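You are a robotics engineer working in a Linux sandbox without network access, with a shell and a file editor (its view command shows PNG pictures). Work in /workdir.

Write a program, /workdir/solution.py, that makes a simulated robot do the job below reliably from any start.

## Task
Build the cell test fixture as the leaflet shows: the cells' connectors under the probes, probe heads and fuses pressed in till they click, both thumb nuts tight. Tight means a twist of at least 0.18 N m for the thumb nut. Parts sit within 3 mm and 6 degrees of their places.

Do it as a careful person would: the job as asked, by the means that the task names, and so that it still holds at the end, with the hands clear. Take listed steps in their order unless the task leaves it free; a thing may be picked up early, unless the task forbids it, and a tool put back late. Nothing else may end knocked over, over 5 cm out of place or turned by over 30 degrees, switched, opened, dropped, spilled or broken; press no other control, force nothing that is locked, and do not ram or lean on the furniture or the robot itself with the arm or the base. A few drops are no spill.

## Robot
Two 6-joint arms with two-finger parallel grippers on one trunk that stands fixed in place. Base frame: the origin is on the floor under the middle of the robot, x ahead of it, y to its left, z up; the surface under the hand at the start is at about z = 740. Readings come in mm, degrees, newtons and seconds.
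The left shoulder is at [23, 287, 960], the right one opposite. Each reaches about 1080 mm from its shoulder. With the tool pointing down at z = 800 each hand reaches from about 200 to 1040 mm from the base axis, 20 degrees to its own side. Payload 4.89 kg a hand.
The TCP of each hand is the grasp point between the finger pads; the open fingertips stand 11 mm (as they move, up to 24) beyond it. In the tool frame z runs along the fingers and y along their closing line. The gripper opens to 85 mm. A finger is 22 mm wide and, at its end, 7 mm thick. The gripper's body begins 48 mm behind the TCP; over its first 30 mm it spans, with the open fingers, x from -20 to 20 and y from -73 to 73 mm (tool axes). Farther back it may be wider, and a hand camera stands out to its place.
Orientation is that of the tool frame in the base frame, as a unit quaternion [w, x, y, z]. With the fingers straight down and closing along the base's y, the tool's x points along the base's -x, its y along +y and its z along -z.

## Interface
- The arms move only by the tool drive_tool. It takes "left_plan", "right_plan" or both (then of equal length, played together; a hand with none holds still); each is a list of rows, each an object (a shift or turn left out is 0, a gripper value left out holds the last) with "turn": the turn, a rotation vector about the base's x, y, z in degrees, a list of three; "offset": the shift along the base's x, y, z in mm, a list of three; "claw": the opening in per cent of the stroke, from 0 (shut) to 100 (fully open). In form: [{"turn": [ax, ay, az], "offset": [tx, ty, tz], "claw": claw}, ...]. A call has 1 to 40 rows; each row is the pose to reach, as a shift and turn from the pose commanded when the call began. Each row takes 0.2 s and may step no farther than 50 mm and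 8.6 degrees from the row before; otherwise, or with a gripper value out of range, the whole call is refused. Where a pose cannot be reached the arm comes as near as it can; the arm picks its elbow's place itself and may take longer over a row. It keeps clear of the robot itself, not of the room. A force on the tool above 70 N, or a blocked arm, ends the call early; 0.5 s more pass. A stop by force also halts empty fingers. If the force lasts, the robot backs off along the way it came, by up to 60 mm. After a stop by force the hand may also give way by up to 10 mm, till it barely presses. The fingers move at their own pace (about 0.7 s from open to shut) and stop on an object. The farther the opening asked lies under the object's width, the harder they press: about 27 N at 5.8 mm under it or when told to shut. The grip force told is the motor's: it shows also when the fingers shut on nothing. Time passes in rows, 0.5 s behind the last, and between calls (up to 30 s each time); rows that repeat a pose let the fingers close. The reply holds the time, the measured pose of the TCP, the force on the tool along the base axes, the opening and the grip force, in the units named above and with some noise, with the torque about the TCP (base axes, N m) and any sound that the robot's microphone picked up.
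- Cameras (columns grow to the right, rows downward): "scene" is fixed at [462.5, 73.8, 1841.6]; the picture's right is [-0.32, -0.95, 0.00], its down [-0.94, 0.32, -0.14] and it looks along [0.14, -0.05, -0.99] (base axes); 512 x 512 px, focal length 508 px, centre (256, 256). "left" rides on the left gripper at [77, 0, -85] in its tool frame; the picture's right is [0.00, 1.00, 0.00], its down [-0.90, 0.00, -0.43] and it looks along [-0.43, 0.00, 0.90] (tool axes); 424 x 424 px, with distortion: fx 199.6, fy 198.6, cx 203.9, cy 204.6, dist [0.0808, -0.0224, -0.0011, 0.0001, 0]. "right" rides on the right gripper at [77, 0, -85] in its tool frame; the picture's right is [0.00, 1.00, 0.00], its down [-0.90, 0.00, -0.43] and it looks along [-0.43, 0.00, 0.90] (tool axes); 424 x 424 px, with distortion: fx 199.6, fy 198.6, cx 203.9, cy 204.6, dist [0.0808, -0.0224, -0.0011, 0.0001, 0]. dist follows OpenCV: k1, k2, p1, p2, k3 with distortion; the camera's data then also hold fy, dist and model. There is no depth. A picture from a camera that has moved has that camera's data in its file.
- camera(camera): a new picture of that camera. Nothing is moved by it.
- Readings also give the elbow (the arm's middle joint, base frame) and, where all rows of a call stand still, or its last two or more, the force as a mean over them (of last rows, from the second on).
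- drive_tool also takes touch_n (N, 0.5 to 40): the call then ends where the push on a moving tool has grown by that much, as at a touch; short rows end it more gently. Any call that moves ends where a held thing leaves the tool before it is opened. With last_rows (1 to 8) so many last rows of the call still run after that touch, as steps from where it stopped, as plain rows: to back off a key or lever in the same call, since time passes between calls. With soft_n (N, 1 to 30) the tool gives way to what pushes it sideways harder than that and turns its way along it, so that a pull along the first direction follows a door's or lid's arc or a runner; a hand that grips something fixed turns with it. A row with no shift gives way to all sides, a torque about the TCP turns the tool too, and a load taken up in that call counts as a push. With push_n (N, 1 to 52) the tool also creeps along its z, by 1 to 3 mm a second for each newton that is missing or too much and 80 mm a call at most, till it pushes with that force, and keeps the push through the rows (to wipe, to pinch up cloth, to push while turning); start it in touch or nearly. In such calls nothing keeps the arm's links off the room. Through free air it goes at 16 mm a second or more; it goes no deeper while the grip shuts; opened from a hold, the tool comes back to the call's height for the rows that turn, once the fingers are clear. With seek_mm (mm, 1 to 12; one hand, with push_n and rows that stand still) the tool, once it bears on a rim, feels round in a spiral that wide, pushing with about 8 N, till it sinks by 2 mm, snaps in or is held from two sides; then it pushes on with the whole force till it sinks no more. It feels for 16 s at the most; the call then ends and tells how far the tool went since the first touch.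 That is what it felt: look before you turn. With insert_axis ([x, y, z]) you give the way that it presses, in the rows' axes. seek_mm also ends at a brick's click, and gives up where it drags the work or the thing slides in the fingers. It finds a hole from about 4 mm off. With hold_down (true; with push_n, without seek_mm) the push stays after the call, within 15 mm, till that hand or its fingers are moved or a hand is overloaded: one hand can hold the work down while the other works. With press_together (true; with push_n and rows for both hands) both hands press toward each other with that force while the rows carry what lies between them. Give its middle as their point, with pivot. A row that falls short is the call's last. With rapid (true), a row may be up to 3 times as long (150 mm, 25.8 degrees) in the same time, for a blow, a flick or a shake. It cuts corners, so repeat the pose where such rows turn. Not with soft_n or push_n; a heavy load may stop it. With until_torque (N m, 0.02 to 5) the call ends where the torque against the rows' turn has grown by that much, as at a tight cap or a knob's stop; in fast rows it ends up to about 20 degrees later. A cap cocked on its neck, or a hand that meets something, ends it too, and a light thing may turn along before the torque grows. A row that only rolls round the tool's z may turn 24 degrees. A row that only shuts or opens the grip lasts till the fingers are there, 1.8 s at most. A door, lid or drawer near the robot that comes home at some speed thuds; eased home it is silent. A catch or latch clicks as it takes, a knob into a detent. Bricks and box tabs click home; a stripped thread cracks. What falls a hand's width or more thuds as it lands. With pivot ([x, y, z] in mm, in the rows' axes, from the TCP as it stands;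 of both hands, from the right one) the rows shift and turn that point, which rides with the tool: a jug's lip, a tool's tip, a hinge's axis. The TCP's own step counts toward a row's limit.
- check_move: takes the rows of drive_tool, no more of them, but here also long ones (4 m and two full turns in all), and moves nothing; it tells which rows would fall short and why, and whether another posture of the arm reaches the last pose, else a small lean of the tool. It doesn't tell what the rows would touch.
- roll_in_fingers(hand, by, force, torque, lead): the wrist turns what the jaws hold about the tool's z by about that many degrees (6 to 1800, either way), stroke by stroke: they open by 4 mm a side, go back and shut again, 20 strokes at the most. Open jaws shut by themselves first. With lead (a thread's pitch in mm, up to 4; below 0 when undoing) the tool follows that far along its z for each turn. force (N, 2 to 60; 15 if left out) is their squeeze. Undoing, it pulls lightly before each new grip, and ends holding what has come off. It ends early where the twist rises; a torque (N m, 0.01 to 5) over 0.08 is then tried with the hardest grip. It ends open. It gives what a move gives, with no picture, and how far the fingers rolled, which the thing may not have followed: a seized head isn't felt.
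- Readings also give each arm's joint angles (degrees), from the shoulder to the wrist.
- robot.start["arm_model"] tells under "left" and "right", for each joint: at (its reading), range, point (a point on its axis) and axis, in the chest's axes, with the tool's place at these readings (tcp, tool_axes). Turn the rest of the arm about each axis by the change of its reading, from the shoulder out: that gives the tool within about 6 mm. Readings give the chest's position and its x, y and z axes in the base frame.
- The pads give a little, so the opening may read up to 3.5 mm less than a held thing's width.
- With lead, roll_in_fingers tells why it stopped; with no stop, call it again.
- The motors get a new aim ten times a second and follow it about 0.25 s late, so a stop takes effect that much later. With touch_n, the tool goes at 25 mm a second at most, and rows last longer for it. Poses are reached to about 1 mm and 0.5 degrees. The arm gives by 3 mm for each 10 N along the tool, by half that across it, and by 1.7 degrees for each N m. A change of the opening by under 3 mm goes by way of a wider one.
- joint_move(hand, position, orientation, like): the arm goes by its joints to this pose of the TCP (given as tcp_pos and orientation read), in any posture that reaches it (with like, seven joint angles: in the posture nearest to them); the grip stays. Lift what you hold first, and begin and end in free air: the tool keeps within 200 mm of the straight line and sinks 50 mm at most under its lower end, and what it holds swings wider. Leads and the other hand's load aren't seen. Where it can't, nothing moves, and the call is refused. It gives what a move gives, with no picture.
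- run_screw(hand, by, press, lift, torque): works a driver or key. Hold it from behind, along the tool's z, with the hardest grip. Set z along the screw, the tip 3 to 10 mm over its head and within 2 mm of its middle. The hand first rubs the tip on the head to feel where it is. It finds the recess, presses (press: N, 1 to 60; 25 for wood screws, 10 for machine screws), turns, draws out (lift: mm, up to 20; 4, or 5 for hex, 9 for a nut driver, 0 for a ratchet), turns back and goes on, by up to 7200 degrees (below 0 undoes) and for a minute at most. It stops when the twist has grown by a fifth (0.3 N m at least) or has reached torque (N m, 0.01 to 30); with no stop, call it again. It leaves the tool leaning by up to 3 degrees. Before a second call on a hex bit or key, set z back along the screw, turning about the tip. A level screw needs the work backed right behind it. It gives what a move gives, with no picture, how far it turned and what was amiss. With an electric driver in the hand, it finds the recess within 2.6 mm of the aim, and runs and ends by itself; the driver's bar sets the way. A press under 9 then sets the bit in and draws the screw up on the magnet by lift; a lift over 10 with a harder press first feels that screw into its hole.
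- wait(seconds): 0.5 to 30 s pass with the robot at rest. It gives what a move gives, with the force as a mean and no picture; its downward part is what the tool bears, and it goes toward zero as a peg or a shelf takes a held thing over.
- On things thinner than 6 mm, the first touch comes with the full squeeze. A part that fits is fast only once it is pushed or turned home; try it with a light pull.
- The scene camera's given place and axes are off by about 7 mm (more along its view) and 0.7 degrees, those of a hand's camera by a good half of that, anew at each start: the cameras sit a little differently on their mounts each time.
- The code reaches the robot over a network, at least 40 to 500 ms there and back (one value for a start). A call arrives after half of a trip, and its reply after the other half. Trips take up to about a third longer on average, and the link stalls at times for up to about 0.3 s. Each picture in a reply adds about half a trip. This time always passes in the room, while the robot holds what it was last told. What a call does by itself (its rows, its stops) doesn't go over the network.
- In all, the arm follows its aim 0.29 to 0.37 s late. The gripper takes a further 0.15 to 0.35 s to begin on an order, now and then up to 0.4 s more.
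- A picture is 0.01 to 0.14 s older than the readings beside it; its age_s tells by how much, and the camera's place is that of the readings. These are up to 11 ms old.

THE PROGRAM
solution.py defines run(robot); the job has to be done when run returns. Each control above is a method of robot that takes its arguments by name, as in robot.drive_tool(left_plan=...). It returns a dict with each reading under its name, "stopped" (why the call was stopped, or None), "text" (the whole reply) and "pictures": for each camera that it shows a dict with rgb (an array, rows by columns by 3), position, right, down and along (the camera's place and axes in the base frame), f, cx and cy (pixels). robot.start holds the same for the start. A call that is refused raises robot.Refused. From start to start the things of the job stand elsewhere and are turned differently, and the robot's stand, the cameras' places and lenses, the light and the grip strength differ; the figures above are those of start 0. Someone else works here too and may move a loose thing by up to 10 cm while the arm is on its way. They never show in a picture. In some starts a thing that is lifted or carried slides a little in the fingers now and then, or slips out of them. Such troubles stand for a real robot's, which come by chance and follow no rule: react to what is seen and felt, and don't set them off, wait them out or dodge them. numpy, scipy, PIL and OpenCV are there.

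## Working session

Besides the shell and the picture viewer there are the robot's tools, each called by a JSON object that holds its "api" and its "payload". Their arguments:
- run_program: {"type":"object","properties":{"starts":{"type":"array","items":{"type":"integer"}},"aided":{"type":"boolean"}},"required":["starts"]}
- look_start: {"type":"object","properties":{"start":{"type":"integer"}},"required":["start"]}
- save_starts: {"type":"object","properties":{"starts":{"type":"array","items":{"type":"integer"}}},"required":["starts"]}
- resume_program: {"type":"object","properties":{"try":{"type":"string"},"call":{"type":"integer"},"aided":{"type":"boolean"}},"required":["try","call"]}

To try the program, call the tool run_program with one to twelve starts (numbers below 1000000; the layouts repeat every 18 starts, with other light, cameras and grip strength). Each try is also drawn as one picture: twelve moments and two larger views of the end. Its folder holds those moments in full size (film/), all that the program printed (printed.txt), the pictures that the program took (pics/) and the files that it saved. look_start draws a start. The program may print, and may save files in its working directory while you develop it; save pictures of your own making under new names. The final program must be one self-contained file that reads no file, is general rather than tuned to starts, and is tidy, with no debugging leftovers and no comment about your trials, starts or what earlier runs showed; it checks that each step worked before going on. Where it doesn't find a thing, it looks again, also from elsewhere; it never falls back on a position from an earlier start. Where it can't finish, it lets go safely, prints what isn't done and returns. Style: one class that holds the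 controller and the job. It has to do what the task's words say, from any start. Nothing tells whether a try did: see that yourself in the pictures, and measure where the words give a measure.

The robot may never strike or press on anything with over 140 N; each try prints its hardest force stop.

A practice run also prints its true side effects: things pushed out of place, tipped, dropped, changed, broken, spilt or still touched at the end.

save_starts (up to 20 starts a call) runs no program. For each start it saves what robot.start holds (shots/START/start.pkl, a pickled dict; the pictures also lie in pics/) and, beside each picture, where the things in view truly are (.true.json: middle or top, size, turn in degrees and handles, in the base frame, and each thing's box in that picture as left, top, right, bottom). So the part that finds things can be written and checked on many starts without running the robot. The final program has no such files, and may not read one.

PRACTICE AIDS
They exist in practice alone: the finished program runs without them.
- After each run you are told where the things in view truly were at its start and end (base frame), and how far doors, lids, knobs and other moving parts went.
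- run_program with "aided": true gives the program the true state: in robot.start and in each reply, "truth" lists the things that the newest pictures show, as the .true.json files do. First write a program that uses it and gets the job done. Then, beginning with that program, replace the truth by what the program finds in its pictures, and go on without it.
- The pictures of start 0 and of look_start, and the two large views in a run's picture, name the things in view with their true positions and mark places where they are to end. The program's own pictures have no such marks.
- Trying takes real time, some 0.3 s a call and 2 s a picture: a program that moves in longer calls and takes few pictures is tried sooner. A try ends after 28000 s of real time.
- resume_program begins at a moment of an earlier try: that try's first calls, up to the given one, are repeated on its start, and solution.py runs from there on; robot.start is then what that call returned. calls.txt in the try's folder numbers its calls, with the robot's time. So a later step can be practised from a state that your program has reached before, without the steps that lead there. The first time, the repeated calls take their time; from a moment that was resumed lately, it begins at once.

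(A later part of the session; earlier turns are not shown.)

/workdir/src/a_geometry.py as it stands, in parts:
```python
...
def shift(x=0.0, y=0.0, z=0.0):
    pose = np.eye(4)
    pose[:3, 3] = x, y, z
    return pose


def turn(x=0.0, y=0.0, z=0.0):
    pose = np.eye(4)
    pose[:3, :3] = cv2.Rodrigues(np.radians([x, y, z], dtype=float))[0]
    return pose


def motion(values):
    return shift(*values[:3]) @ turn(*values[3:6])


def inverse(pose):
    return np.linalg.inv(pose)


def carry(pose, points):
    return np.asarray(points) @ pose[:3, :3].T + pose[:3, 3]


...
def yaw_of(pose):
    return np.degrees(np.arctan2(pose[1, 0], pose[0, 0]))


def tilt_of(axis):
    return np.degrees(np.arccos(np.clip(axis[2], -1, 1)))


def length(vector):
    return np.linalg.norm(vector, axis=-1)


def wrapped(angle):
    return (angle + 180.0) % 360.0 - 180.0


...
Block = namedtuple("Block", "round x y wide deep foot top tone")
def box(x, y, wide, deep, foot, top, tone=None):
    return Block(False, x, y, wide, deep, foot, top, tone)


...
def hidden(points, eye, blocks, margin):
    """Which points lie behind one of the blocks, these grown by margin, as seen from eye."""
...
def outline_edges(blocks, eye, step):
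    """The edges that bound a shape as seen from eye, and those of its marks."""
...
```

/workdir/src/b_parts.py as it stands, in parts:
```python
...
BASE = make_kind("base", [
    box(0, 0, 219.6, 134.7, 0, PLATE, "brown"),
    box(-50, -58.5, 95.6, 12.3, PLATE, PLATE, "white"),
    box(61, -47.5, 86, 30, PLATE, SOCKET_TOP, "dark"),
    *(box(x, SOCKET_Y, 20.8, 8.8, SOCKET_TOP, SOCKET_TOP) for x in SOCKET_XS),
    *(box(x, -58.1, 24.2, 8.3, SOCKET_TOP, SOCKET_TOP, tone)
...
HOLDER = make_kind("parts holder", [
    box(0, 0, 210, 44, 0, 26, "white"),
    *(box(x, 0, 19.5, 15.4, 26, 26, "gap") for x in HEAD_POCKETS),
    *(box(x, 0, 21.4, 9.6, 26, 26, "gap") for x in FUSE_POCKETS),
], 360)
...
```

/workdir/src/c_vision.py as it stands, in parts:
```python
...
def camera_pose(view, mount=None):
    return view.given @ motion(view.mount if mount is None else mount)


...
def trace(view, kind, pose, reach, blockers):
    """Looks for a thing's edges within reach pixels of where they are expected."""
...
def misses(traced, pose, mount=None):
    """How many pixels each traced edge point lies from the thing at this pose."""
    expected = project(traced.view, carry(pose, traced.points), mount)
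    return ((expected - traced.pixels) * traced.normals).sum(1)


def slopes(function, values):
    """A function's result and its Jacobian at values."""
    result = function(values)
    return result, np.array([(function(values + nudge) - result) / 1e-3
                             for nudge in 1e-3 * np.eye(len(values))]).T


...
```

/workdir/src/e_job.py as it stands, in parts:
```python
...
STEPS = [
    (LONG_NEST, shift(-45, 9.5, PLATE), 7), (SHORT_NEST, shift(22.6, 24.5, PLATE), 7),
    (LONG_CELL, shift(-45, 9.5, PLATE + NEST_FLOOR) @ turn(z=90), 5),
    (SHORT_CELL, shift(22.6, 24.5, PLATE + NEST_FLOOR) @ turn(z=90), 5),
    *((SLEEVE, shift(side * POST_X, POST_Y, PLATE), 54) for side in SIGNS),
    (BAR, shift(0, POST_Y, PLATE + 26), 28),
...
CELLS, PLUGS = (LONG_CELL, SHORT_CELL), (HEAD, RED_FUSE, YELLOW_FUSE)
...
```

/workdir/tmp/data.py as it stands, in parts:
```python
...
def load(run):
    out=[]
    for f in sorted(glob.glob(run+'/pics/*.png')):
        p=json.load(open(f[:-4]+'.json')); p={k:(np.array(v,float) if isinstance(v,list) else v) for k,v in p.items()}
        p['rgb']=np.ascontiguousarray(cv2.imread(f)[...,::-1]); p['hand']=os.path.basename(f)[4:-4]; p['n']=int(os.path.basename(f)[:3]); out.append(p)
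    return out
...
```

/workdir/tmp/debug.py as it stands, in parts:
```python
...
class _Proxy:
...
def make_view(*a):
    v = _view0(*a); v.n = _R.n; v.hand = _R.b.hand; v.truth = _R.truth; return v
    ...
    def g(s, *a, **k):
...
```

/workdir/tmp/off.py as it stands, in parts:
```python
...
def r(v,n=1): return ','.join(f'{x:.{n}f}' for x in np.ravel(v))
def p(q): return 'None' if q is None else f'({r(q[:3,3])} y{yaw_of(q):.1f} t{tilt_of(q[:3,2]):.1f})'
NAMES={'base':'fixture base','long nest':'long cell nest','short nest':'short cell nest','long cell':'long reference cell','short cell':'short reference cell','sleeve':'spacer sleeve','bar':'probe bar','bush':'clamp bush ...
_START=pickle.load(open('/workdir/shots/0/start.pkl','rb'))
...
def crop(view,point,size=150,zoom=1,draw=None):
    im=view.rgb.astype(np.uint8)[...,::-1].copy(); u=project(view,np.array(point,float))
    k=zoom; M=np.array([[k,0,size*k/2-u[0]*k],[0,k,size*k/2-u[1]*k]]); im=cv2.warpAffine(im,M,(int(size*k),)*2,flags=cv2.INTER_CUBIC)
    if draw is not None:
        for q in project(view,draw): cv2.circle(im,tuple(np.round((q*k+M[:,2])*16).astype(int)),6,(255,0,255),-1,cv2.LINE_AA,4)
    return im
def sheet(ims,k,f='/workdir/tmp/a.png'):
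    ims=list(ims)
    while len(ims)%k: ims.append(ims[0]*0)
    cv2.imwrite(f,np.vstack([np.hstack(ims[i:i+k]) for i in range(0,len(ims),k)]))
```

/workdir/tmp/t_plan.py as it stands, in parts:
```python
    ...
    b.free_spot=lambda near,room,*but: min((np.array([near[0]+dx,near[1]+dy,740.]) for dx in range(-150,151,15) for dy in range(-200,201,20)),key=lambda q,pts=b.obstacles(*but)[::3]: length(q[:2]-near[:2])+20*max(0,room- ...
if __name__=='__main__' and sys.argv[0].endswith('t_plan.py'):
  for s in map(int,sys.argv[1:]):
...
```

View /workdir/tmp/a.png

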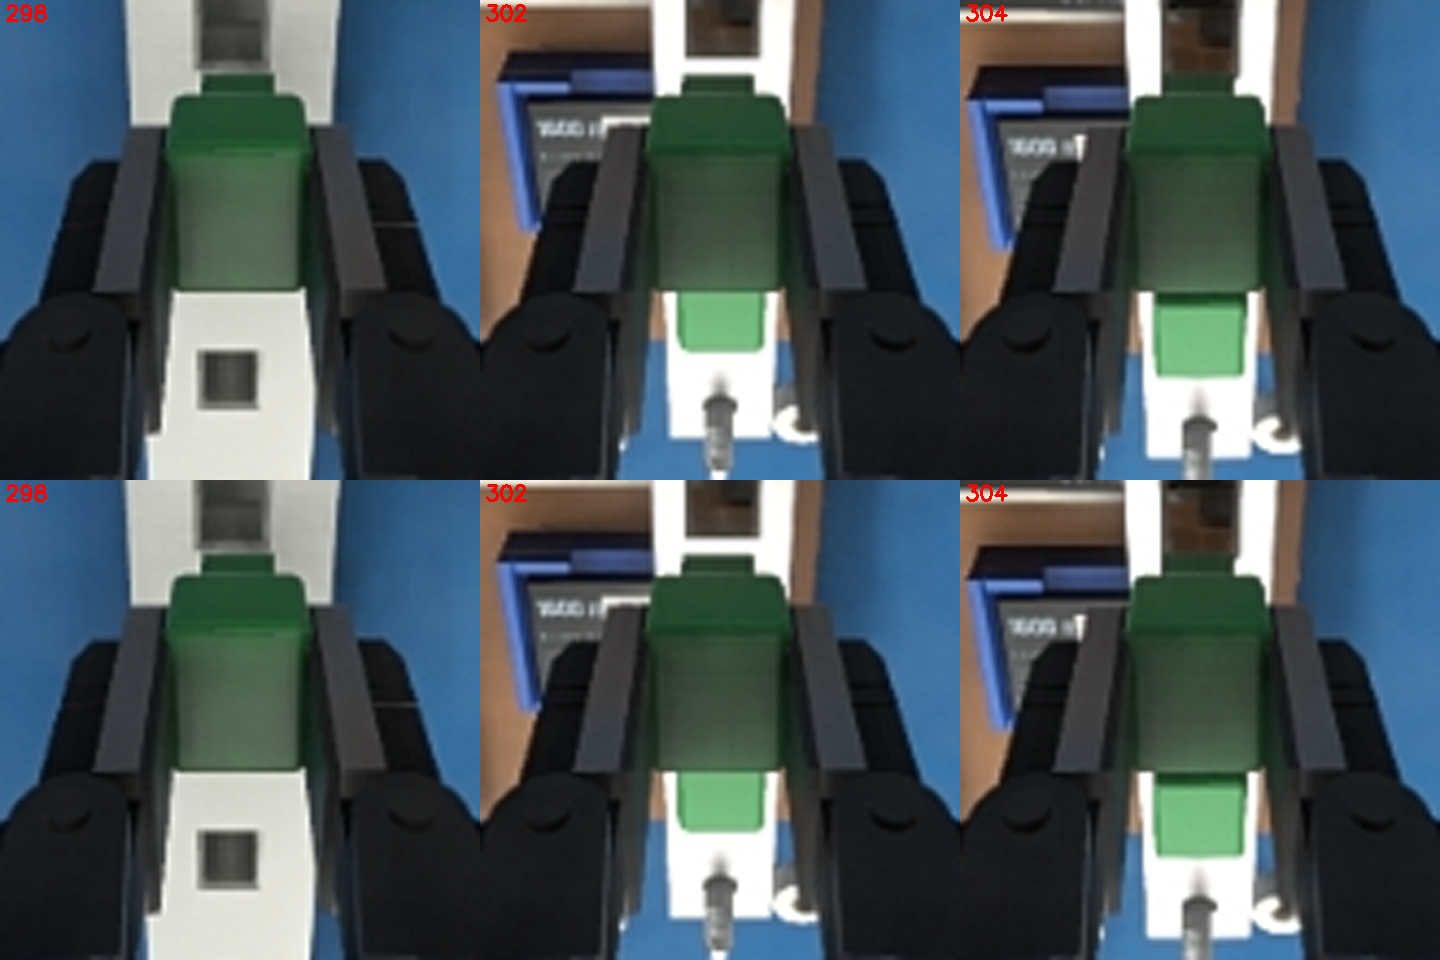

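```bash
cd /workdir; cat > tmp/t_slides.py <<'E'
exec(open('/workdir/tmp/off.py').read())
KINDS={k.name:k for k in [BASE,HOLDER]+[k for k,_,_ in STEPS]}
n=0
for f0 in sorted(glob.glob(f'/workdir/runs/*/fits.pkl')):
    try: F=pickle.load(open(f0,'rb'))
    except Exception as e: print(f0,e); continue
    seq=[]
    for f in F+[None]:
        if f and f['kind'] not in KINDS: continue
        k=KINDS[f['kind']] if f else None
        if f and f['held']:
            c=[t for t in f['truth'] if t['name']==NAMES.get(k.name,k.name)]
            if not c: continue
            mid=carry(f['out'],[0,0,k.height/2]); t=min(c,key=lambda t:length(t['centre']-mid))
            if not seq: own=inverse(f['tool'])@f['start']
            seq.append((f['views'][0]['n'],k.name,carry(inverse(f['tool']),t['centre']),f['sup'],t['tilt'],carry(inverse(f['tool'])@f['start'],[0,0,k.height/2]),tilt_of((f['tool']@own)[:3,2]),-f['tool'][2,:3]))
        elif (f is None or k.grips) and seq:
            n+=1
            d=np.array([q[2]-seq[0][5] for q in seq])
            if np.abs(d[:,[0,2]]).max()>2.2 or max(abs(q[4]-q[6]) for q in seq)>2.6:
                print(f0.split('/')[-2],seq[0][1],seq[0][0],'at',r(seq[0][5],0),' | '.join(f'{r(q[2]-seq[0][5])} s{q[3]:.2f} t{q[4]}/{q[6]:.0f} g{q[7][0]:.1f}' for q in seq))
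            seq=[]
print(n)
E
python3 tmp/t_slides.py | cut -c1-250; grep -h -B3 -A1 'slipped' runs/015*/log.txt | cut -c1-160 | head -40
```

```text
    HOLD long cell v[119] (827.3,404.8,796.0 y-11.3 t0.2) sup 0.97 d 0.2,-0.4,-0.5 rot 0.0,-0.0,-0.2 err 1.3,-0.2,-0.4 yaw -0.3 tilt 0
  #120 l driv n2 -0.1,-0.1,25.1  -> 827.7,405.1,842.7 F 0.4,-0.2,0.4 T -0.02,0.00,0.03 w 37.3 26.2 
  #121 l driv n13 -263.3,-77.8,0.1  -> 631.0,349.0,842.7 F -0.8,-0.2,0.3 T 0.02,-0.04,-0.01 w 0.2 21.4 stopped in row 11 (left hand): the held thing left the to
!! long cell: it slipped out of the fingers
== long cell at #121 t=226.9 cpu 30
--
  #97 l driv n2 claw0  -> 503.0,-62.7,763.3 F 0.0,0.3,-0.1 T -0.04,0.01,0.01 w 48.5 28.8 
  PLACE base (-45.0,9.5,18.0 y0.0 t0.0) 0s
  #98 l driv n3 -0.1,-0.0,55.5  -> 501.8,-60.8,817.2 F 1.0,0.3,-0.2 T 0.00,-0.01,0.03 w 0.1 22.7 stopped in row 3 (left hand): the held thing left the tool; the
!! long nest: it slipped out of the fingers
== long nest at #98 t=223.5 cpu 26
--
  #308 l driv n2 claw0  -> 885.6,100.4,765.0 F -0.1,-1.0,0.2 T 0.04,0.04,-0.01 w 27.8 28.7 
  PLACE base (0.0,42.5,44.0 y180.0 t0.0) 0s
  #309 l driv n3 -0.0,0.0,56.7  -> 886.2,99.7,819.5 F -0.5,0.4,0.0 T 0.02,0.01,0.00 w 0.0 23.6 
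!! bar: it slipped out of the fingers
== bar at #309 t=582.6 cpu 70
--
  #166 l driv n2 claw0  -> 559.2,-283.0,776.9 F 0.1,0.3,1.5 T 0.00,-0.01,-0.01 w 17.9 43.8 
  PLACE base (90.0,42.5,18.0 y150.0 t0.0) 0s
  #167 l driv n3 -0.5,-0.2,54.7  -> 560.0,-282.4,831.6 F 0.7,0.3,-0.2 T 0.01,-0.03,0.02 w 0.0 5.9 
!! sleeve: it slipped out of the fingers
== sleeve at #167 t=334.2 cpu 35Traceback (most recent call last):
  File "/workdir/tmp/t_slides.py", line 12, in <module>
    c=[t for t in f['truth'] if t['name']==NAMES.get(k.name,k.name)]
                  ~^^^^^^^^^
KeyError: 'truth'
```

```bash
cd /workdir; sed -i "s/if f and f\['kind'\] not in KINDS: continue/if f and (f['kind'] not in KINDS or 'truth' not in f or 'tool' not in f): continue/" tmp/t_slides.py; python3 tmp/t_slides.py | cut -c1-250
```

```text
015_start0 long cell 141 at -27,0,21 2.6,1.2,-1.5 s0.95 t11/11 g-0.2 | 1.6,0.1,1.1 s0.85 t3/1 g0.0 | 2.2,-0.0,1.2 s0.85 t2/1 g0.0
015_start1 short cell 239 at 1,-0,22 2.3,0.0,-1.0 s0.88 t0/0 g0.0 | 2.2,0.6,-0.7 s0.52 t1/1 g0.0 | 2.1,-0.2,-1.3 s0.68 t3/3 g0.1
015_start1 sleeve 262 at 0,-0,23 2.2,0.1,0.6 s1.00 t0/0 g-0.0 | 2.4,-0.5,0.2 s1.00 t0/0 g-0.0 | 1.3,-0.2,-0.2 s0.96 t0/0 g-0.0
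015_start1 thumb nut 456 at 3,-0,23 2.1,0.0,-1.6 s0.88 t1/0 g0.2 | 1.5,0.4,-1.4 s0.86 t1/1 g0.2 | 1.9,0.2,-2.2 s0.91 t1/1 g0.2
015_start5 long cell 152 at -0,-0,22 2.1,-0.2,-1.6 s0.91 t1/0 g0.0 | 2.5,0.2,-1.9 s0.87 t1/1 g0.0 | 2.8,-0.5,-1.7 s0.89 t1/1 g0.0
015_start5 bush 365 at -0,0,21 0.5,-0.3,0.1 s0.85 t2/0 g0.0 | 0.7,-0.3,0.8 s0.95 t3/0 g0.0 | 0.3,0.1,-0.4 s0.89 t3/0 g0.0
015_start8 red fuse 398 at -1,0,26 1.5,-0.3,-0.7 s0.78 t1/0 g0.0 | 0.7,-0.4,3.4 s0.82 t0/1 g-0.0 | 1.6,-0.4,3.6 s0.80 t0/0 g0.0
87
```

```bash
cd /workdir; ls runs/015_start1 runs/015_start1/film | head -50; cat runs/015_start1/printed.txt; python3 - <<'E'
import pickle
F=pickle.load(open('/workdir/runs/015_start1/fits.pkl','rb'))
for t in F[-1]['truth']: print(t)
E
```

```text
runs/015_start1:
calls.txt
cases.pkl
film
film.png
fits.pkl
log.txt
pics
printed.txt
solution.py
states.pkl

runs/015_start1/film:
00_0s.png
01_41s.png
02_88s.png
03_132s.png
04_197s.png
05_290s.png
06_451s.png
07_619s.png
08_813s.png
09_970s.png
10_1168s.png
11_1357s.png
The fixture is built.
{'name': 'fixture base', 'centre': [650.0, 125.0, 776.0], 'size': [220.0, 135.0, 72.0], 'yaw': 80.0, 'tilt': 0, 'foot_top_z': [740.0, 812.0]}
{'name': 'long cell nest', 'centre': [633.0, 82.0, 765.0], 'size': [48.0, 99.0, 14.0], 'yaw': 80.0, 'tilt': 0, 'foot_top_z': [758.0, 772.0]}
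{'name': 'long reference cell', 'centre': [632.0, 82.0, 769.0], 'size': [88.0, 37.0, 5.0], 'yaw': 170.0, 'tilt': 0, 'foot_top_z': [767.0, 772.0]}
{'name': 'short cell nest', 'centre': [630.0, 151.0, 765.0], 'size': [49.0, 69.0, 14.0], 'yaw': -100.0, 'tilt': 0, 'foot_top_z': [758.0, 772.0]}
{'name': 'short reference cell', 'centre': [626.0, 153.0, 772.0], 'size': [58.0, 38.0, 5.0], 'yaw': 169.0, 'tilt': 5, 'foot_top_z': [767.0, 777.0]}
{'name': 'probe bar', 'centre': [609.0, 132.0, 793.0], 'size': [208.0, 28.0, 18.0], 'yaw': -100.0, 'tilt': 0, 'foot_top_z': [784.0, 802.0]}
{'name': 'spacer sleeve', 'centre': [624.0, 221.0, 771.0], 'size': [18.0, 18.0, 26.0], 'yaw': -61.0, 'tilt': 0, 'foot_top_z': [758.0, 784.0]}
{'name': 'clamp bush', 'centre': [624.0, 220.0, 799.0], 'size': [22.0, 22.0, 10.0], 'yaw': 28.0, 'tilt': 0, 'foot_top_z': [794.0, 804.0]}
{'name': 'spacer sleeve', 'centre': [593.0, 43.0, 771.0], 'size': [18.0, 18.0, 26.0], 'yaw': 101.0, 'tilt': 0, 'foot_top_z': [758.0, 784.0]}
{'name': 'clamp bush', 'centre': [593.0, 43.0, 799.0], 'size': [22.0, 22.0, 10.0], 'yaw': 140.0, 'tilt': 0, 'foot_top_z': [794.0, 804.0]}
{'name': 'thumb nut', 'centre': [624.0, 221.0, 814.0], 'size': [28.0, 28.0, 21.0], 'yaw': 135.0, 'tilt': 0, 'foot_top_z': [804.0, 825.0]}
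{'name': 'probe head', 'centre': [615.0, 165.0, 794.0], 'size': [26.0, 20.0, 38.0], 'yaw': 80.0, 'tilt': 0, 'foot_top_z': [775.0, 813.0]}
{'name': 'thumb nut', 'centre': [593.0, 43.0, 814.0], 'size': [28.0, 28.0, 21.0], 'yaw': 50.0, 'tilt': 0, 'foot_top_z': [804.0, 825.0]}
{'name': 'probe head', 'centre': [603.0, 98.0, 791.0], 'size': [26.0, 20.0, 38.0], 'yaw': -100.0, 'tilt': 0, 'foot_top_z': [772.0, 810.0]}
{'name': 'red fuse plug', 'centre': [701.0, 156.0, 776.0], 'size': [26.0, 12.0, 30.0], 'yaw': 79.0, 'tilt': 1, 'foot_top_z': [761.0, 791.0]}
{'name': 'yellow fuse plug', 'centre': [708.0, 198.0, 799.0], 'size': [26.0, 12.0, 30.0], 'yaw': 80.0, 'tilt': 1, 'foot_top_z': [784.0, 814.0]}
```

```bash
cd /workdir; cat > tmp/judge.py <<'E'
exec(open('/workdir/tmp/off.py').read())
HZ={'long nest':765,'short nest':765,'long cell':769,'short cell':769,'sleeve':771,'bar':793,'probe head':791,'bush':799,'thumb nut':814,'red fuse':776,'yellow fuse':776}
def judge(T):
    b=[t for t in T if t['name']=='fixture base'][0]; B=shift(*b['centre'][:2],740)@turn(z=b['yaw']); out=[]; bad=False
    for k,seat,_ in STEPS:
        c=[t for t in T if t['name']==NAMES.get(k.name,k.name)]
        if not c: out.append(f'{k.name}:?'); continue
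        S=B@seat; t=min(c,key=lambda t:length(t['centre'][:2]-S[:2,3])); e=carry(inverse(B),t['centre'])[:2]-seat[:2,3]
        yaw=wrapped((t['yaw']-yaw_of(S))*360/k.symmetry)*k.symmetry/360 if k.symmetry else 0
        dz=t['centre'][2]-HZ[k.name]; w=length(e)>2.6 or abs(dz)>0.5+(k in CELLS) or abs(yaw)>4 or t['tilt']>2; bad|=w
        if w or k.radius>25: out.append(f"{'**' if w else ''}{k.name[:7]} {r(e)} z{dz:.0f} y{yaw:.0f} t{t['tilt']}")
    return ('BAD ' if bad else 'ok  ')+' | '.join(out)
if __name__=='__main__':
    for f in sorted(glob.glob(f'/workdir/runs/{sys.argv[1]}/fits.pkl')):
        F=pickle.load(open(f,'rb')); T={}
        end=f.replace('fits','end')
        T=pickle.load(open(end,'rb')) if os.path.exists(end) else F[-1]['truth']
        print(f.split('/')[-2],judge(T))
E
python3 tmp/judge.py '015*'; grep -h 'cell v' runs/015_start5/log.txt runs/015_start1/log.txt | cut -c1-150; grep -h CAL runs/015*/log.txt
```

```text
015_start0 BAD long ne 0.9,0.4 z0 y0 t0 | short n 0.8,0.4 z0 y0 t0 | long ce 0.2,-0.8 z0 y0 t0 | short c 0.8,0.4 z0 y0 t0 | bar 0.0,-0.1 z0 y0 t0 | **red fus 0.8,0.6 z1 y0 t3 | **yellow  -0.0,1.2 z20 y0 t2
015_start1 BAD long ne -0.3,-0.2 z0 y0 t0 | short n -0.5,-0.3 z0 y0 t0 | long ce -0.5,0.8 z0 y0 t0 | **short c 0.8,4.0 z3 y-1 t5 | bar -0.2,-0.9 z0 y0 t0 | **probe h -0.7,-1.1 z3 y0 t0 | **yellow  -0.0,0.1 z23 y0 t1
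015_start14 BAD long ne -0.0,0.5 z0 y0 t0 | short n -0.6,0.5 z0 y0 t0 | long ce 1.0,-0.5 z0 y0 t0 | short c 0.4,-0.5 z0 y0 t0 | bar 0.0,0.5 z0 y0 t0 | **probe h 0.0,0.5 z1 y0 t0 | **yellow  2.0,0.5 z20 y0 t1
015_start5 BAD long ne -0.0,0.4 z0 y0 t0 | short n -0.3,0.7 z0 y0 t0 | long ce -0.0,0.4 z0 y0 t0 | short c -0.6,1.7 z0 y0 t0 | bar 1.0,0.7 z0 y0 t0 | **yellow  1.3,3.9 z25 y0 t3
015_start8 BAD long ne -0.3,0.5 z0 y0 t0 | short n -0.4,-0.3 z0 y0 t0 | long ce -0.4,-0.5 z0 y0 t0 | short c -0.4,-0.3 z0 y0 t0 | bar 0.8,0.6 z0 y0 t0 | **yellow  0.4,0.1 z21 y0 t2
    fit long cell v[118] (946.3,458.3,754.3 y-0.8 t0.0) sup 0.98 d 1.9,-0.6,-0.3 rot 0.0,0.0,0.8 err 0.3,-0.7,-0.1 yaw 0.2 tilt 0
    fit long cell v[120] (946.3,458.5,754.6 y-0.8 t0.0) sup 0.95 d 0.0,0.1,-0.3 rot 0.0,-0.0,0.0 err 0.3,-0.5,0.2 yaw 0.2 tilt 0
    HOLD long cell v[125] (946.8,458.0,795.5 y-0.6 t0.4) sup 0.93 d -0.1,-0.4,0.0 rot 0.0,-0.3,-0.3 err 0.8,-1.0,0.1 yaw 0.4 tilt 1
    HOLD long cell v[129] (541.0,-22.5,795.4 y59.1 t1.0) sup 0.87 d 0.0,-0.1,0.5 rot 0.0,1.0,-0.1 err 1.0,0.5,0.0 yaw 0.1 tilt 0
    HOLD long cell v[131] (542.1,-21.5,749.7 y59.5 t0.2) sup 0.86 d -0.3,0.2,0.2 rot 0.0,0.1,-0.0 err 1.1,0.5,-0.7 yaw 0.5 tilt 1
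    fit long cell v[140] (544.0,-22.4,740.3 y59.8 t0.0) sup 0.82 d 0.9,1.3,-0.3 rot -0.0,0.0,-0.6 err 2.0,1.6,-0.1 yaw 0.8 tilt 0
    fit long cell v[142] (543.7,-22.5,740.0 y59.7 t0.0) sup 0.70 d -0.2,-0.2,0.3 rot -0.0,0.0,0.0 err 1.7,1.5,-0.4 yaw 0.7 tilt 0
    fit long cell v[142] (541.4,-26.4,739.3 y59.8 t0.0) sup 0.89 d -0.9,-0.2,1.1 rot -0.0,0.0,-0.1 err -0.6,-2.4,-1.1 yaw 0.8 tilt 0
    fit long cell v[145] (541.6,-25.8,738.9 y59.8 t0.0) sup 0.89 d 0.6,-0.1,0.3 rot 0.0,0.0,0.1 err -0.4,-1.8,-1.5 yaw 0.8 tilt 0
    fit long cell v[147] (541.5,-26.3,739.1 y59.8 t0.0) sup 0.86 d -0.4,0.2,-0.1 rot -0.0,0.0,-0.1 err -0.5,-2.3,-1.3 yaw 0.8 tilt 0
    HOLD long cell v[152] (543.0,-28.0,794.6 y60.4 t0.2) sup 0.91 d 0.3,0.8,-0.8 rot -0.0,0.5,-0.3 err -0.0,-2.0,-0.8 yaw 0.4 tilt 1
    HOLD long cell v[156] (764.5,160.9,796.8 y169.1 t0.5) sup 0.87 d 0.6,-1.4,-0.4 rot 0.0,0.4,-0.0 err 1.5,-1.1,-0.6 yaw 0.1 tilt 1
    HOLD long cell v[158] (765.8,161.6,782.2 y168.5 t0.3) sup 0.89 d 0.0,0.1,-0.2 rot 0.0,0.4,-0.1 err 1.9,-0.4,-0.2 yaw 0.5 tilt 1
    fit long cell v[165] (765.1,161.2,767.2 y168.6 t0.0) sup 0.81 d -0.6,-0.1,-0.0 rot 0.0,0.0,0.1 err 2.1,-0.8,-0.2 yaw 0.6 tilt 0
    fit short cell v[169] (944.5,372.5,754.6 y-0.8 t0.0) sup 0.97 d 2.4,1.0,-0.6 rot 0.0,0.0,0.8 err 0.5,-0.5,0.2 yaw 0.2 tilt 0
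    fit short cell v[171] (944.6,372.6,754.7 y-0.9 t0.0) sup 0.93 d -0.1,0.1,-0.1 rot 0.0,-0.0,0.1 err 0.6,-0.4,0.3 yaw 0.1 tilt 0
    HOLD short cell v[175] (945.8,372.4,795.9 y-0.9 t0.7) sup 0.94 d -0.1,-0.7,0.3 rot 0.0,-0.4,-0.1 err 0.7,-0.6,0.5 yaw 0.1 tilt 1
    HOLD short cell v[179] (553.5,-11.1,795.3 y-120.8 t0.3) sup 0.93 d -0.6,1.7,0.1 rot -0.0,-0.2,0.0 err 0.5,-1.1,-0.1 yaw 0.2 tilt 1
    HOLD short cell v[181] (553.8,-14.1,751.6 y-120.7 t0.3) sup 0.92 d -0.5,0.3,0.2 rot 0.0,0.1,-0.1 err -0.2,-2.1,-0.8 yaw 0.3 tilt 1
    fit short cell v[190] (553.1,-11.4,739.9 y-121.4 t0.0) sup 0.92 d -1.2,0.1,0.1 rot -0.0,-0.0,0.5 err 1.1,0.6,-0.5 yaw -0.4 tilt 0
    fit short cell v[192] (553.3,-11.4,739.6 y-120.9 t0.0) sup 0.84 d -0.2,-0.2,0.3 rot -0.0,-0.0,-0.5 err 1.3,0.6,-0.8 yaw 0.1 tilt 0
    HOLD short cell v[197] (554.1,-11.1,794.6 y-120.5 t1.5) sup 0.88 d 0.1,-0.4,-0.2 rot 0.0,1.2,-0.2 err 1.1,1.0,-0.8 yaw 0.5 tilt 0
    HOLD short cell v[201] (762.1,229.9,797.6 y169.0 t0.0) sup 0.81 d -1.4,-0.1,-0.3 rot 0.0,-0.2,-0.3 err 2.1,-1.1,-0.8 yaw -0.0 tilt 1
    HOLD short cell v[203] (762.9,231.0,781.7 y168.8 t0.7) sup 0.84 d -0.0,-0.2,0.0 rot -0.0,-0.6,0.1 err 1.9,-1.0,-0.7 yaw -0.2 tilt 1
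    fit short cell v[211] (764.1,229.9,767.0 y167.9 t0.0) sup 0.93 d -1.0,-0.4,0.1 rot 0.0,-0.0,0.8 err 2.1,-1.1,-0.4 yaw -0.1 tilt 0
    fit long cell v[160] (886.2,432.6,753.5 y6.7 t0.0) sup 0.60 d 0.6,1.3,0.5 rot -0.0,-0.0,-1.7 err 2.2,-0.4,-0.9 yaw 2.7 tilt 0
    fit long cell v[160] (885.3,433.6,754.3 y3.6 t0.0) sup 0.98 d 1.1,-0.9,-0.3 rot -0.0,-0.0,-1.1 err 1.3,0.6,-0.1 yaw -0.4 tilt 0
    fit long cell v[162] (885.2,433.7,754.4 y3.6 t0.0) sup 0.94 d 0.1,0.1,-0.1 rot 0.0,-0.0,0.0 err 1.2,0.7,0.0 yaw -0.4 tilt 0
    HOLD long cell v[167] (886.3,435.5,795.7 y3.1 t0.1) sup 0.88 d -0.5,0.9,-0.2 rot 0.0,-0.0,0.6 err 1.3,1.5,0.3 yaw -0.9 tilt 0
    HOLD long cell v[171] (525.0,-66.9,795.5 y-116.1 t1.1) sup 0.80 d 1.2,-0.1,0.4 rot 0.0,1.2,-0.1 err -0.0,-0.9,0.1 yaw -0.1 tilt 0
    HOLD long cell v[173] (520.6,-67.4,749.3 y-116.5 t0.1) sup 0.81 d -0.3,0.0,0.1 rot 0.0,0.1,-0.1 err 0.6,-1.4,-0.1 yaw -0.5 tilt 1
    fit long cell v[182] (520.9,-67.0,740.2 y-117.2 t0.0) sup 0.87 d 0.3,1.6,-0.1 rot 0.0,0.0,0.8 err -0.1,-1.0,-0.2 yaw -1.2 tilt 0
    fit long cell v[184] (521.6,-66.9,740.1 y-116.8 t0.0) sup 0.78 d -0.4,-0.5,0.2 rot -0.0,0.0,-0.3 err 0.6,-0.9,-0.3 yaw -0.8 tilt 0
    HOLD long cell v[189] (523.2,-67.6,795.5 y-116.9 t0.6) sup 0.70 d -0.5,-0.2,-0.2 rot -0.0,0.8,0.2 err 0.2,-0.6,-0.9 yaw -0.9 tilt 0
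    HOLD long cell v[193] (632.9,85.5,797.2 y169.2 t0.1) sup 0.89 d 0.8,1.5,0.0 rot -0.0,0.1,0.2 err 2.9,0.5,-0.2 yaw -0.8 tilt 1
    HOLD long cell v[195] (635.0,84.4,781.5 y169.2 t0.1) sup 0.85 d -0.3,-0.2,-0.1 rot -0.0,-0.0,0.1 err 3.0,1.4,0.1 yaw -0.8 tilt 1
    fit long cell v[205] (635.3,84.2,767.5 y169.4 t0.0) sup 0.87 d 0.2,-0.0,-0.0 rot -0.0,-0.0,-0.0 err 2.3,1.2,0.1 yaw -0.6 tilt 0
    fit short cell v[209] (891.4,348.1,754.7 y3.6 t0.0) sup 0.97 d 0.2,0.9,-0.7 rot 0.0,0.0,1.6 err 1.4,1.1,0.3 yaw -0.4 tilt 0
    fit short cell v[211] (891.4,347.9,754.7 y3.6 t0.0) sup 0.95 d -0.0,-0.2,-0.0 rot -0.0,-0.0,0.0 err 1.4,0.9,0.3 yaw -0.4 tilt 0
    HOLD short cell v[216] (890.4,348.5,794.6 y3.4 t0.8) sup 0.88 d -0.3,1.2,-0.1 rot -0.0,-0.6,0.4 err 1.4,1.5,0.2 yaw -0.6 tilt 1
    HOLD short cell v[220] (517.0,-48.9,798.2 y-86.7 t1.4) sup 0.85 d 0.4,-0.3,0.4 rot 0.0,1.6,0.2 err 1.0,-0.9,-0.2 yaw -0.7 tilt 1
    HOLD short cell v[222] (517.0,-48.7,750.3 y-86.5 t1.2) sup 0.82 d -0.3,0.2,0.2 rot 0.0,0.9,-0.2 err 1.0,-1.7,-1.1 yaw -0.5 tilt 1
    fit short cell v[233] (517.4,-44.7,740.0 y-86.3 t0.0) sup 0.93 d -2.8,-0.1,0.1 rot -0.0,0.0,-0.1 err 0.4,2.3,-0.4 yaw -0.3 tilt 0
    fit short cell v[235] (517.4,-44.1,739.5 y-86.0 t0.0) sup 0.86 d -0.6,-0.0,0.5 rot -0.0,0.0,-0.4 err 0.4,2.9,-0.9 yaw 0.0 tilt 0
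    HOLD short cell v[239] (517.6,-47.8,793.8 y-86.5 t0.8) sup 0.88 d 0.1,-0.7,-0.4 rot -0.0,0.9,0.2 err 0.6,2.3,-0.6 yaw -0.5 tilt 0
    HOLD short cell v[243] (632.7,151.5,793.9 y169.5 t0.2) sup 0.52 d 0.0,-0.8,0.2 rot -0.0,0.1,-0.1 err 1.7,-2.5,-0.5 yaw 0.5 tilt 1
    HOLD short cell v[245] (632.3,153.7,780.7 y169.7 t0.3) sup 0.68 d -0.6,0.0,0.1 rot 0.0,-0.3,0.0 err 6.3,-1.3,-9.7 yaw -0.3 tilt 3
    fit short cell v[251] (630.6,153.5,767.2 y169.0 t0.0) sup 0.81 d 1.8,0.2,-0.0 rot 0.0,0.0,0.8 err 4.6,0.5,-3.2 yaw 1.0 tilt 5
  CAL right level 740.30 mount -0.42,-0.83,4.82,0.16,0.04,0.06
  CAL left level 740.20 mount 1.03,0.22,1.06,-0.37,0.25,0.03
  CAL right level 740.40 mount -0.46,-1.39,2.02,0.08,0.28,0.09
  CAL left level 740.10 mount 3.40,0.23,-5.18,-0.15,-0.19,0.01
  CAL right level 740.10 mount 2.39,1.94,3.68,-0.08,-0.15,-0.16
  CAL left level 740.00 mount -0.23,-0.39,-4.23,0.17,0.17,0.06
  CAL right level 740.00 mount 1.35,-0.75,-1.46,0.34,0.26,0.02
  CAL left level 740.00 mount 0.84,-0.23,2.25,-0.05,0.11,-0.13
  CAL right level 740.10 mount -0.43,-0.63,2.77,-0.19,0.11,0.06
  CAL left level 739.90 mount 1.95,3.84,-15.08,-0.16,0.14,-0.03
```

```bash
cd /workdir; cat >> tmp/off.py <<'E'
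KINDS={k.name:k for k in [BASE,HOLDER]+[k for k,_,_ in STEPS]}
_PICS={}
def picture(run,n):
    if run not in _PICS:
        calls=[int(l.split()[0].rstrip(':.')) for l in open(f'/workdir/runs/{run}/calls.txt') if 'camera' in l]
        files=sorted(f for f in glob.glob(f'/workdir/runs/{run}/pics/*.png') if not f.split('/')[-1].startswith('000'))
        _PICS[run]=dict(zip(calls[-len(files):],files))
    f=_PICS[run][n]; d=json.load(open(f[:-4]+'.json')); d['rgb']=cv2.imread(f)[...,::-1].copy(); return d
def blk(b): return [([Block(*x) for x in B],P) for B,P in b]
def fits_of(pat):
    for f0 in sorted(glob.glob(f'/workdir/runs/{pat}/fits.pkl')):
        for f in pickle.load(open(f0,'rb')):
            f['run']=f0.split('/')[-2]; f['n']=f['views'][0]['n']; yield f
def fit_view(f):
    v=f['views'][0]; return make_view(picture(f['run'],v['n']),v['mount'],blk(v['blockers']))
def true_of(f,pose=None):
    k=KINDS[f['kind']]; c=[t for t in f['truth'] if t['name']==NAMES.get(k.name,k.name)]
    mid=carry(f['out'] if pose is None else pose,[0,0,k.height/2])
    return min(c,key=lambda t:length(t['centre']-mid),default=None)
def edges(k,pose,view):
    eye=carry(inverse(pose),camera_pose(view)[:3,3]); pts=(outline_edges if k.by_outline or abs(pose[2,2])<.7 else face_edges)(k.blocks,eye,1.2)[0]
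    return carry(pose,pts[~hidden(pts,eye,k.blocks,-0.05)])
E
cat runs/015_start5/pics/*147*.json 2>/dev/null | head -5; ls runs/015_start5/pics | head -5
cat > tmp/t_cell.py <<'E'
exec(open('/workdir/tmp/off.py').read())
ims=[]
for run,n in (('015_start5',120),('015_start5',147),('015_start1',211),('015_start1',235),('015_start1',243),('015_start1',195)):
    f=[f for f in fits_of(run) if f['n']==n and 'cell' in f['kind']][-1]; v=fit_view(f); k=KINDS[f['kind']]; t=true_of(f)
    pose=f['out'].copy()
    if not f['held']: pose[:2,3]=t['centre'][:2]; pose[2,3]=t['foot_top_z'][0]
    ims.append(crop(v,carry(pose,k.middle),150,3.4,edges(k,pose,v)[::2]))
sheet(ims,3)
E
python3 tmp/t_cell.py
```

```text
{"position": [871.3, 459.2, 897.0], "right": [-0.0015, 1.0, -0.0039], "down": [0.9001, 0.0031, 0.4357], "along": [0.4357, -0.0029, -0.9001], "f": 199.6, "cx": 203.9, "cy": 204.6, "fy": 198.6, "dist": [0.0808, -0.0224, -0.0011, 0.0001, 0], "model": "radial", "age_s": 0.019}000_left.json
000_left.png
000_right.json
000_right.png
000_scene.json
```

View /workdir/tmp/a.png

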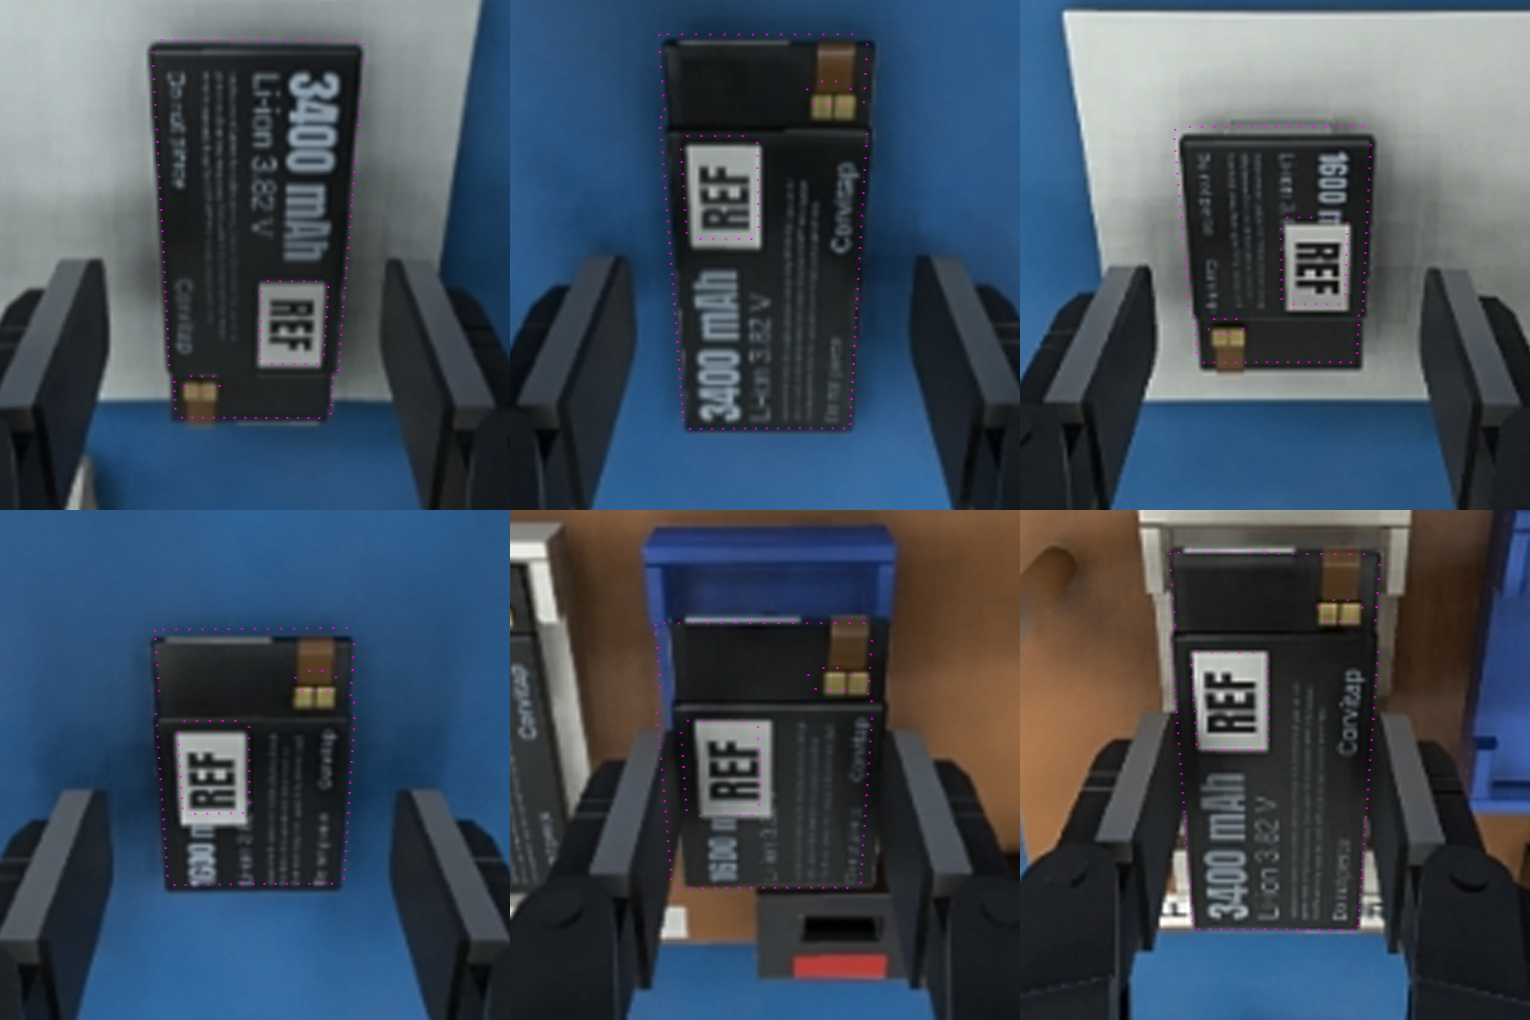

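```bash
cd /workdir; cat > tmp/t_bias.py <<'E'
exec(open('/workdir/tmp/off.py').read())
from collections import defaultdict
D=defaultdict(lambda: defaultdict(list))
for f in fits_of('015*'):
    if f['held'] or f['sup']<.75 or len(f['views'])>1: continue
    t=true_of(f); k=KINDS[f['kind']]
    if not t or t['tilt']>1: continue
    e=np.r_[(f['out'][:2,3]-t['centre'][:2]),f['out'][2,3]-t['foot_top_z'][0]]
    if length(e)>5: continue
    cam=f['tool'][:3,0]*[1,1,0]; cam/=length(cam)
    D[f['run'][4:],f['views'][0]['hand'][0]]['cell' if 'cell' in k.name else 'nest' if 'nest' in k.name else 'fuse' if 'fuse' in k.name else k.name[-4:]].append([e@cam,e@np.cross([0,0,-1],cam),e[2]])
for key,d in D.items(): print(*key,' | '.join(f'{k}{len(v)} {r(np.mean(v,0))}' for k,v in sorted(d.items())))
E
python3 tmp/t_bias.py
```

```text
start0 l  nut4 -0.2,-0.4,-0.4 | bar3 -0.5,-0.2,-0.5 | base24 -0.1,-0.7,0.1 | cell8 -1.0,-0.5,0.4 | eeve6 -0.6,-0.1,0.2 | fuse2 0.0,-0.7,0.3 | head3 0.1,-0.7,0.4 | nest6 -0.2,-0.3,0.9
start0 r base6 -0.5,-0.8,-0.1 | bush5 -0.2,-0.4,0.7 | fuse2 -0.1,-0.4,0.7
start1 l bar5 0.7,1.4,-0.8 | base8 -1.2,1.1,0.3 | cell7 -0.9,0.5,0.4 | nest10 -0.7,0.6,0.2
start1 r  nut6 -1.4,0.9,-0.5 | base22 -0.6,-0.6,0.6 | bush6 -1.0,0.5,0.7 | cell2 -2.6,-0.5,-0.2 | eeve6 -0.9,-0.5,0.3 | fuse4 -0.9,-0.1,0.2 | head4 0.0,0.4,-0.2
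start14 l  nut2 -0.5,0.0,-0.5 | bar3 -1.4,0.4,-0.8 | base18 -0.5,-0.8,0.0 | bush3 -0.5,-0.4,0.1 | cell8 -1.0,-0.3,0.6 | eeve3 -0.6,-0.8,0.1 | head2 0.2,0.8,0.5 | nest6 -0.6,0.0,0.3
start14 r  nut4 0.3,-0.9,-0.8 | base12 0.9,-0.2,0.2 | bush3 0.1,-0.6,0.4 | eeve3 0.9,-0.2,0.1 | fuse4 0.7,-0.8,0.2 | head3 0.1,-0.6,-0.2
start5 l  nut3 -0.4,-0.6,-0.9 | bar3 -0.6,-0.8,0.0 | base28 -0.5,-0.1,0.2 | bush3 -0.7,-0.8,0.6 | cell12 -1.0,-0.1,-0.0 | eeve6 -0.6,-0.1,0.1 | fuse4 -0.8,-0.7,0.2 | head4 -1.2,0.1,-0.2 | nest6 -0.7,-0.3,0.4
start5 r base2 0.7,-1.3,1.0 | bush4 0.3,-0.9,0.7 | eeve2 -0.6,-0.4,-0.1
start8 l bar3 -0.9,-0.6,-0.9 | base12 -0.1,-0.1,-0.1 | cell6 -0.4,-0.5,0.3 | eeve5 -0.8,-0.5,0.2 | nest7 0.3,-0.0,0.4
start8 r  nut4 0.4,-0.4,-1.0 | base18 0.3,-0.1,0.2 | bush6 0.4,-0.5,0.4 | eeve3 0.2,-0.2,0.1 | fuse4 -0.3,0.2,-0.1 | head4 -0.2,0.0,-0.3
```

```bash
cd /workdir; cat > tmp/t_cellfit.py <<'E'
exec(open('/workdir/tmp/off.py').read())
from collections import defaultdict
names='longL wideL longS wideS flap top narrow ffoot ftop lx ly lw ld cx cy cw cd cz'.split()
th=np.array([88.1,36.6,57.6,37.8,14.6,4.2,1.3,0.3,2.0,28.3,8.1,21.5,13.7,10.1,-11.4,4.2,7.6,3.0]); th0=th.copy()
def model(th,name):
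    d=dict(zip(names,th)); long,wide=(d['longL'],d['wideL']) if 'long' in name else (d['longS'],d['wideS']); flap,top=d['flap'],d['top']
    return SimpleNamespace(**{**vars(KINDS[name]),'blocks':[box(-flap/2,0,long-flap,wide,0,top,'foil'),box((long-flap)/2,0,flap,wide-d['narrow'],d['ffoot'],d['ftop'],'foil'),box(long/2-d['lx'],d['ly'],d['lw'],d['ld'],top,top,'label'),box(long/2-d['cx'],d['cy'],d['cw'],d['cd'],d['cz'],d['cz'],'brass')]})
bias=defaultdict(list); C={}
def axes(f):
    cam=f['tool'][:3,0]*[1,1,0]; cam/=length(cam); return np.array([cam,np.cross([0,0,-1],cam),[0,0,1]])
for f in fits_of('015*'):
    t=true_of(f)
    if f['held'] or f['sup']<.7 or len(f['views'])>1 or not t or t['tilt']>1: continue
    e=np.r_[(f['out'][:2,3]-t['centre'][:2]),f['out'][2,3]-t['foot_top_z'][0]]; key=f['run'],f['views'][0]['hand']
    if 'cell' in f['kind']: C[f['run'],f['n']]=f
    elif length(e)<4 and f['kind'] not in ('thumb nut','bar'): bias[key].append(axes(f)@e)
cases=[]
for f in C.values():
    t=true_of(f); b=np.mean(bias[f['run'],f['views'][0]['hand']],0)*[1,1,0]
    P=shift(*(np.r_[t['centre'][:2],t['foot_top_z'][0]]+b@axes(f)))@turn(z=t['yaw'])
    cases.append(SimpleNamespace(f=f,v=fit_view(f),P=P,x=np.zeros(6),bl=blk(f['blockers'])))
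print(len(cases))
sig=np.array([.5,.5,.25,.01,.01,.6])
for it,reach in enumerate((3,3,2,2,1.5,1.5,1.5)):
    N=len(th); H=np.diag(np.r_[np.full(N,1/1.5**2),np.tile(30/sig**2,len(cases))]); g=H@np.r_[th-th0,np.concatenate([c.x for c in cases])]; sup=[]
    for i,c in enumerate(cases):
        k=model(th,c.f['kind']); pose=c.P@motion(c.x); tr=trace(c.v,k,pose,reach,c.bl)
        eye=carry(inverse(pose),camera_pose(c.v)[:3,3]); step=max(1.0,2*length(eye)/c.v.focal[0]); pts=outline_edges(k.blocks,eye,step)[0]
        idx=length(tr.points[:,None]-pts[None]).argmin(1); e=misses(tr,pose); J=np.zeros((len(e),N+6)); sup.append((np.abs(e)<.8).sum()/tr.sought)
        for j in range(N):
            q=outline_edges(model(th+1e-4*np.eye(N)[j],c.f['kind']).blocks,eye,step)[0]
            if q.shape==pts.shape: J[:,j]=(misses(SimpleNamespace(**{**vars(tr),'points':q[idx]}),pose)-e)/1e-4
        J[:,N:]=slopes(lambda x:misses(tr,c.P@motion(x)),c.x)[1]; J[np.abs(J)>20]=0
        w=tr.weights/(1+(4*e/reach)**2); u=np.r_[:N,N+6*i:N+6*i+6]; H[np.ix_(u,u)]+=J.T*w@J; g[u]+=J.T*w@e
    d=-np.linalg.solve(H,g); th+=d[:N]
    for c,x in zip(cases,d[N:].reshape(-1,6)): c.x+=x
    print(it,f'{np.mean(sup):.3f}',' '.join(f'{n} {v:.1f}' for n,v in zip(names,th)))
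print(np.std([c.x for c in cases],0),np.mean([c.x for c in cases],0))
E
python3 tmp/t_cellfit.py
```

```text
43
0 0.682 longL 87.3 wideL 36.5 longS 57.1 wideS 37.5 flap 14.6 top 4.5 narrow 1.1 ffoot 0.5 ftop 2.7 lx 28.2 ly 8.0 lw 21.4 ld 13.4 cx 10.2 cy -11.4 cw 4.3 cd 7.4 cz 4.0
1 0.817 longL 86.9 wideL 36.4 longS 56.9 wideS 37.4 flap 14.7 top 4.6 narrow 1.0 ffoot 0.6 ftop 3.0 lx 28.2 ly 8.0 lw 21.3 ld 13.3 cx 10.3 cy -11.3 cw 4.4 cd 7.3 cz 4.4
2 0.860 longL 86.7 wideL 36.4 longS 56.9 wideS 37.4 flap 14.7 top 4.7 narrow 0.9 ffoot 0.5 ftop 3.1 lx 28.2 ly 8.0 lw 21.3 ld 13.3 cx 10.3 cy -11.3 cw 4.4 cd 7.3 cz 4.5
3 0.850 longL 86.6 wideL 36.4 longS 56.8 wideS 37.4 flap 14.8 top 4.8 narrow 0.9 ffoot 0.5 ftop 3.2 lx 28.2 ly 8.0 lw 21.3 ld 13.2 cx 10.3 cy -11.3 cw 4.4 cd 7.3 cz 4.6
4 0.858 longL 86.5 wideL 36.4 longS 56.8 wideS 37.4 flap 14.7 top 4.8 narrow 0.9 ffoot 0.4 ftop 3.3 lx 28.2 ly 8.0 lw 21.3 ld 13.2 cx 10.2 cy -11.3 cw 4.4 cd 7.3 cz 4.6
5 0.848 longL 86.4 wideL 36.4 longS 56.7 wideS 37.3 flap 14.7 top 4.8 narrow 1.0 ffoot 0.4 ftop 3.3 lx 28.2 ly 8.0 lw 21.3 ld 13.2 cx 10.2 cy -11.3 cw 4.3 cd 7.3 cz 4.6
6 0.845 longL 86.4 wideL 36.4 longS 56.7 wideS 37.3 flap 14.7 top 4.8 narrow 1.0 ffoot 0.4 ftop 3.4 lx 28.1 ly 8.0 lw 21.3 ld 13.2 cx 10.2 cy -11.3 cw 4.3 cd 7.3 cz 4.6
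[6.60936784e-02 1.20618909e-01 1.01999391e-02 2.00451933e-06
 3.61889677e-06 3.78151054e-02] [ 7.13878688e-04 -2.36799491e-02  1.78067636e-04  1.92157786e-07
 -2.13181127e-08 -4.15255155e-04]
```

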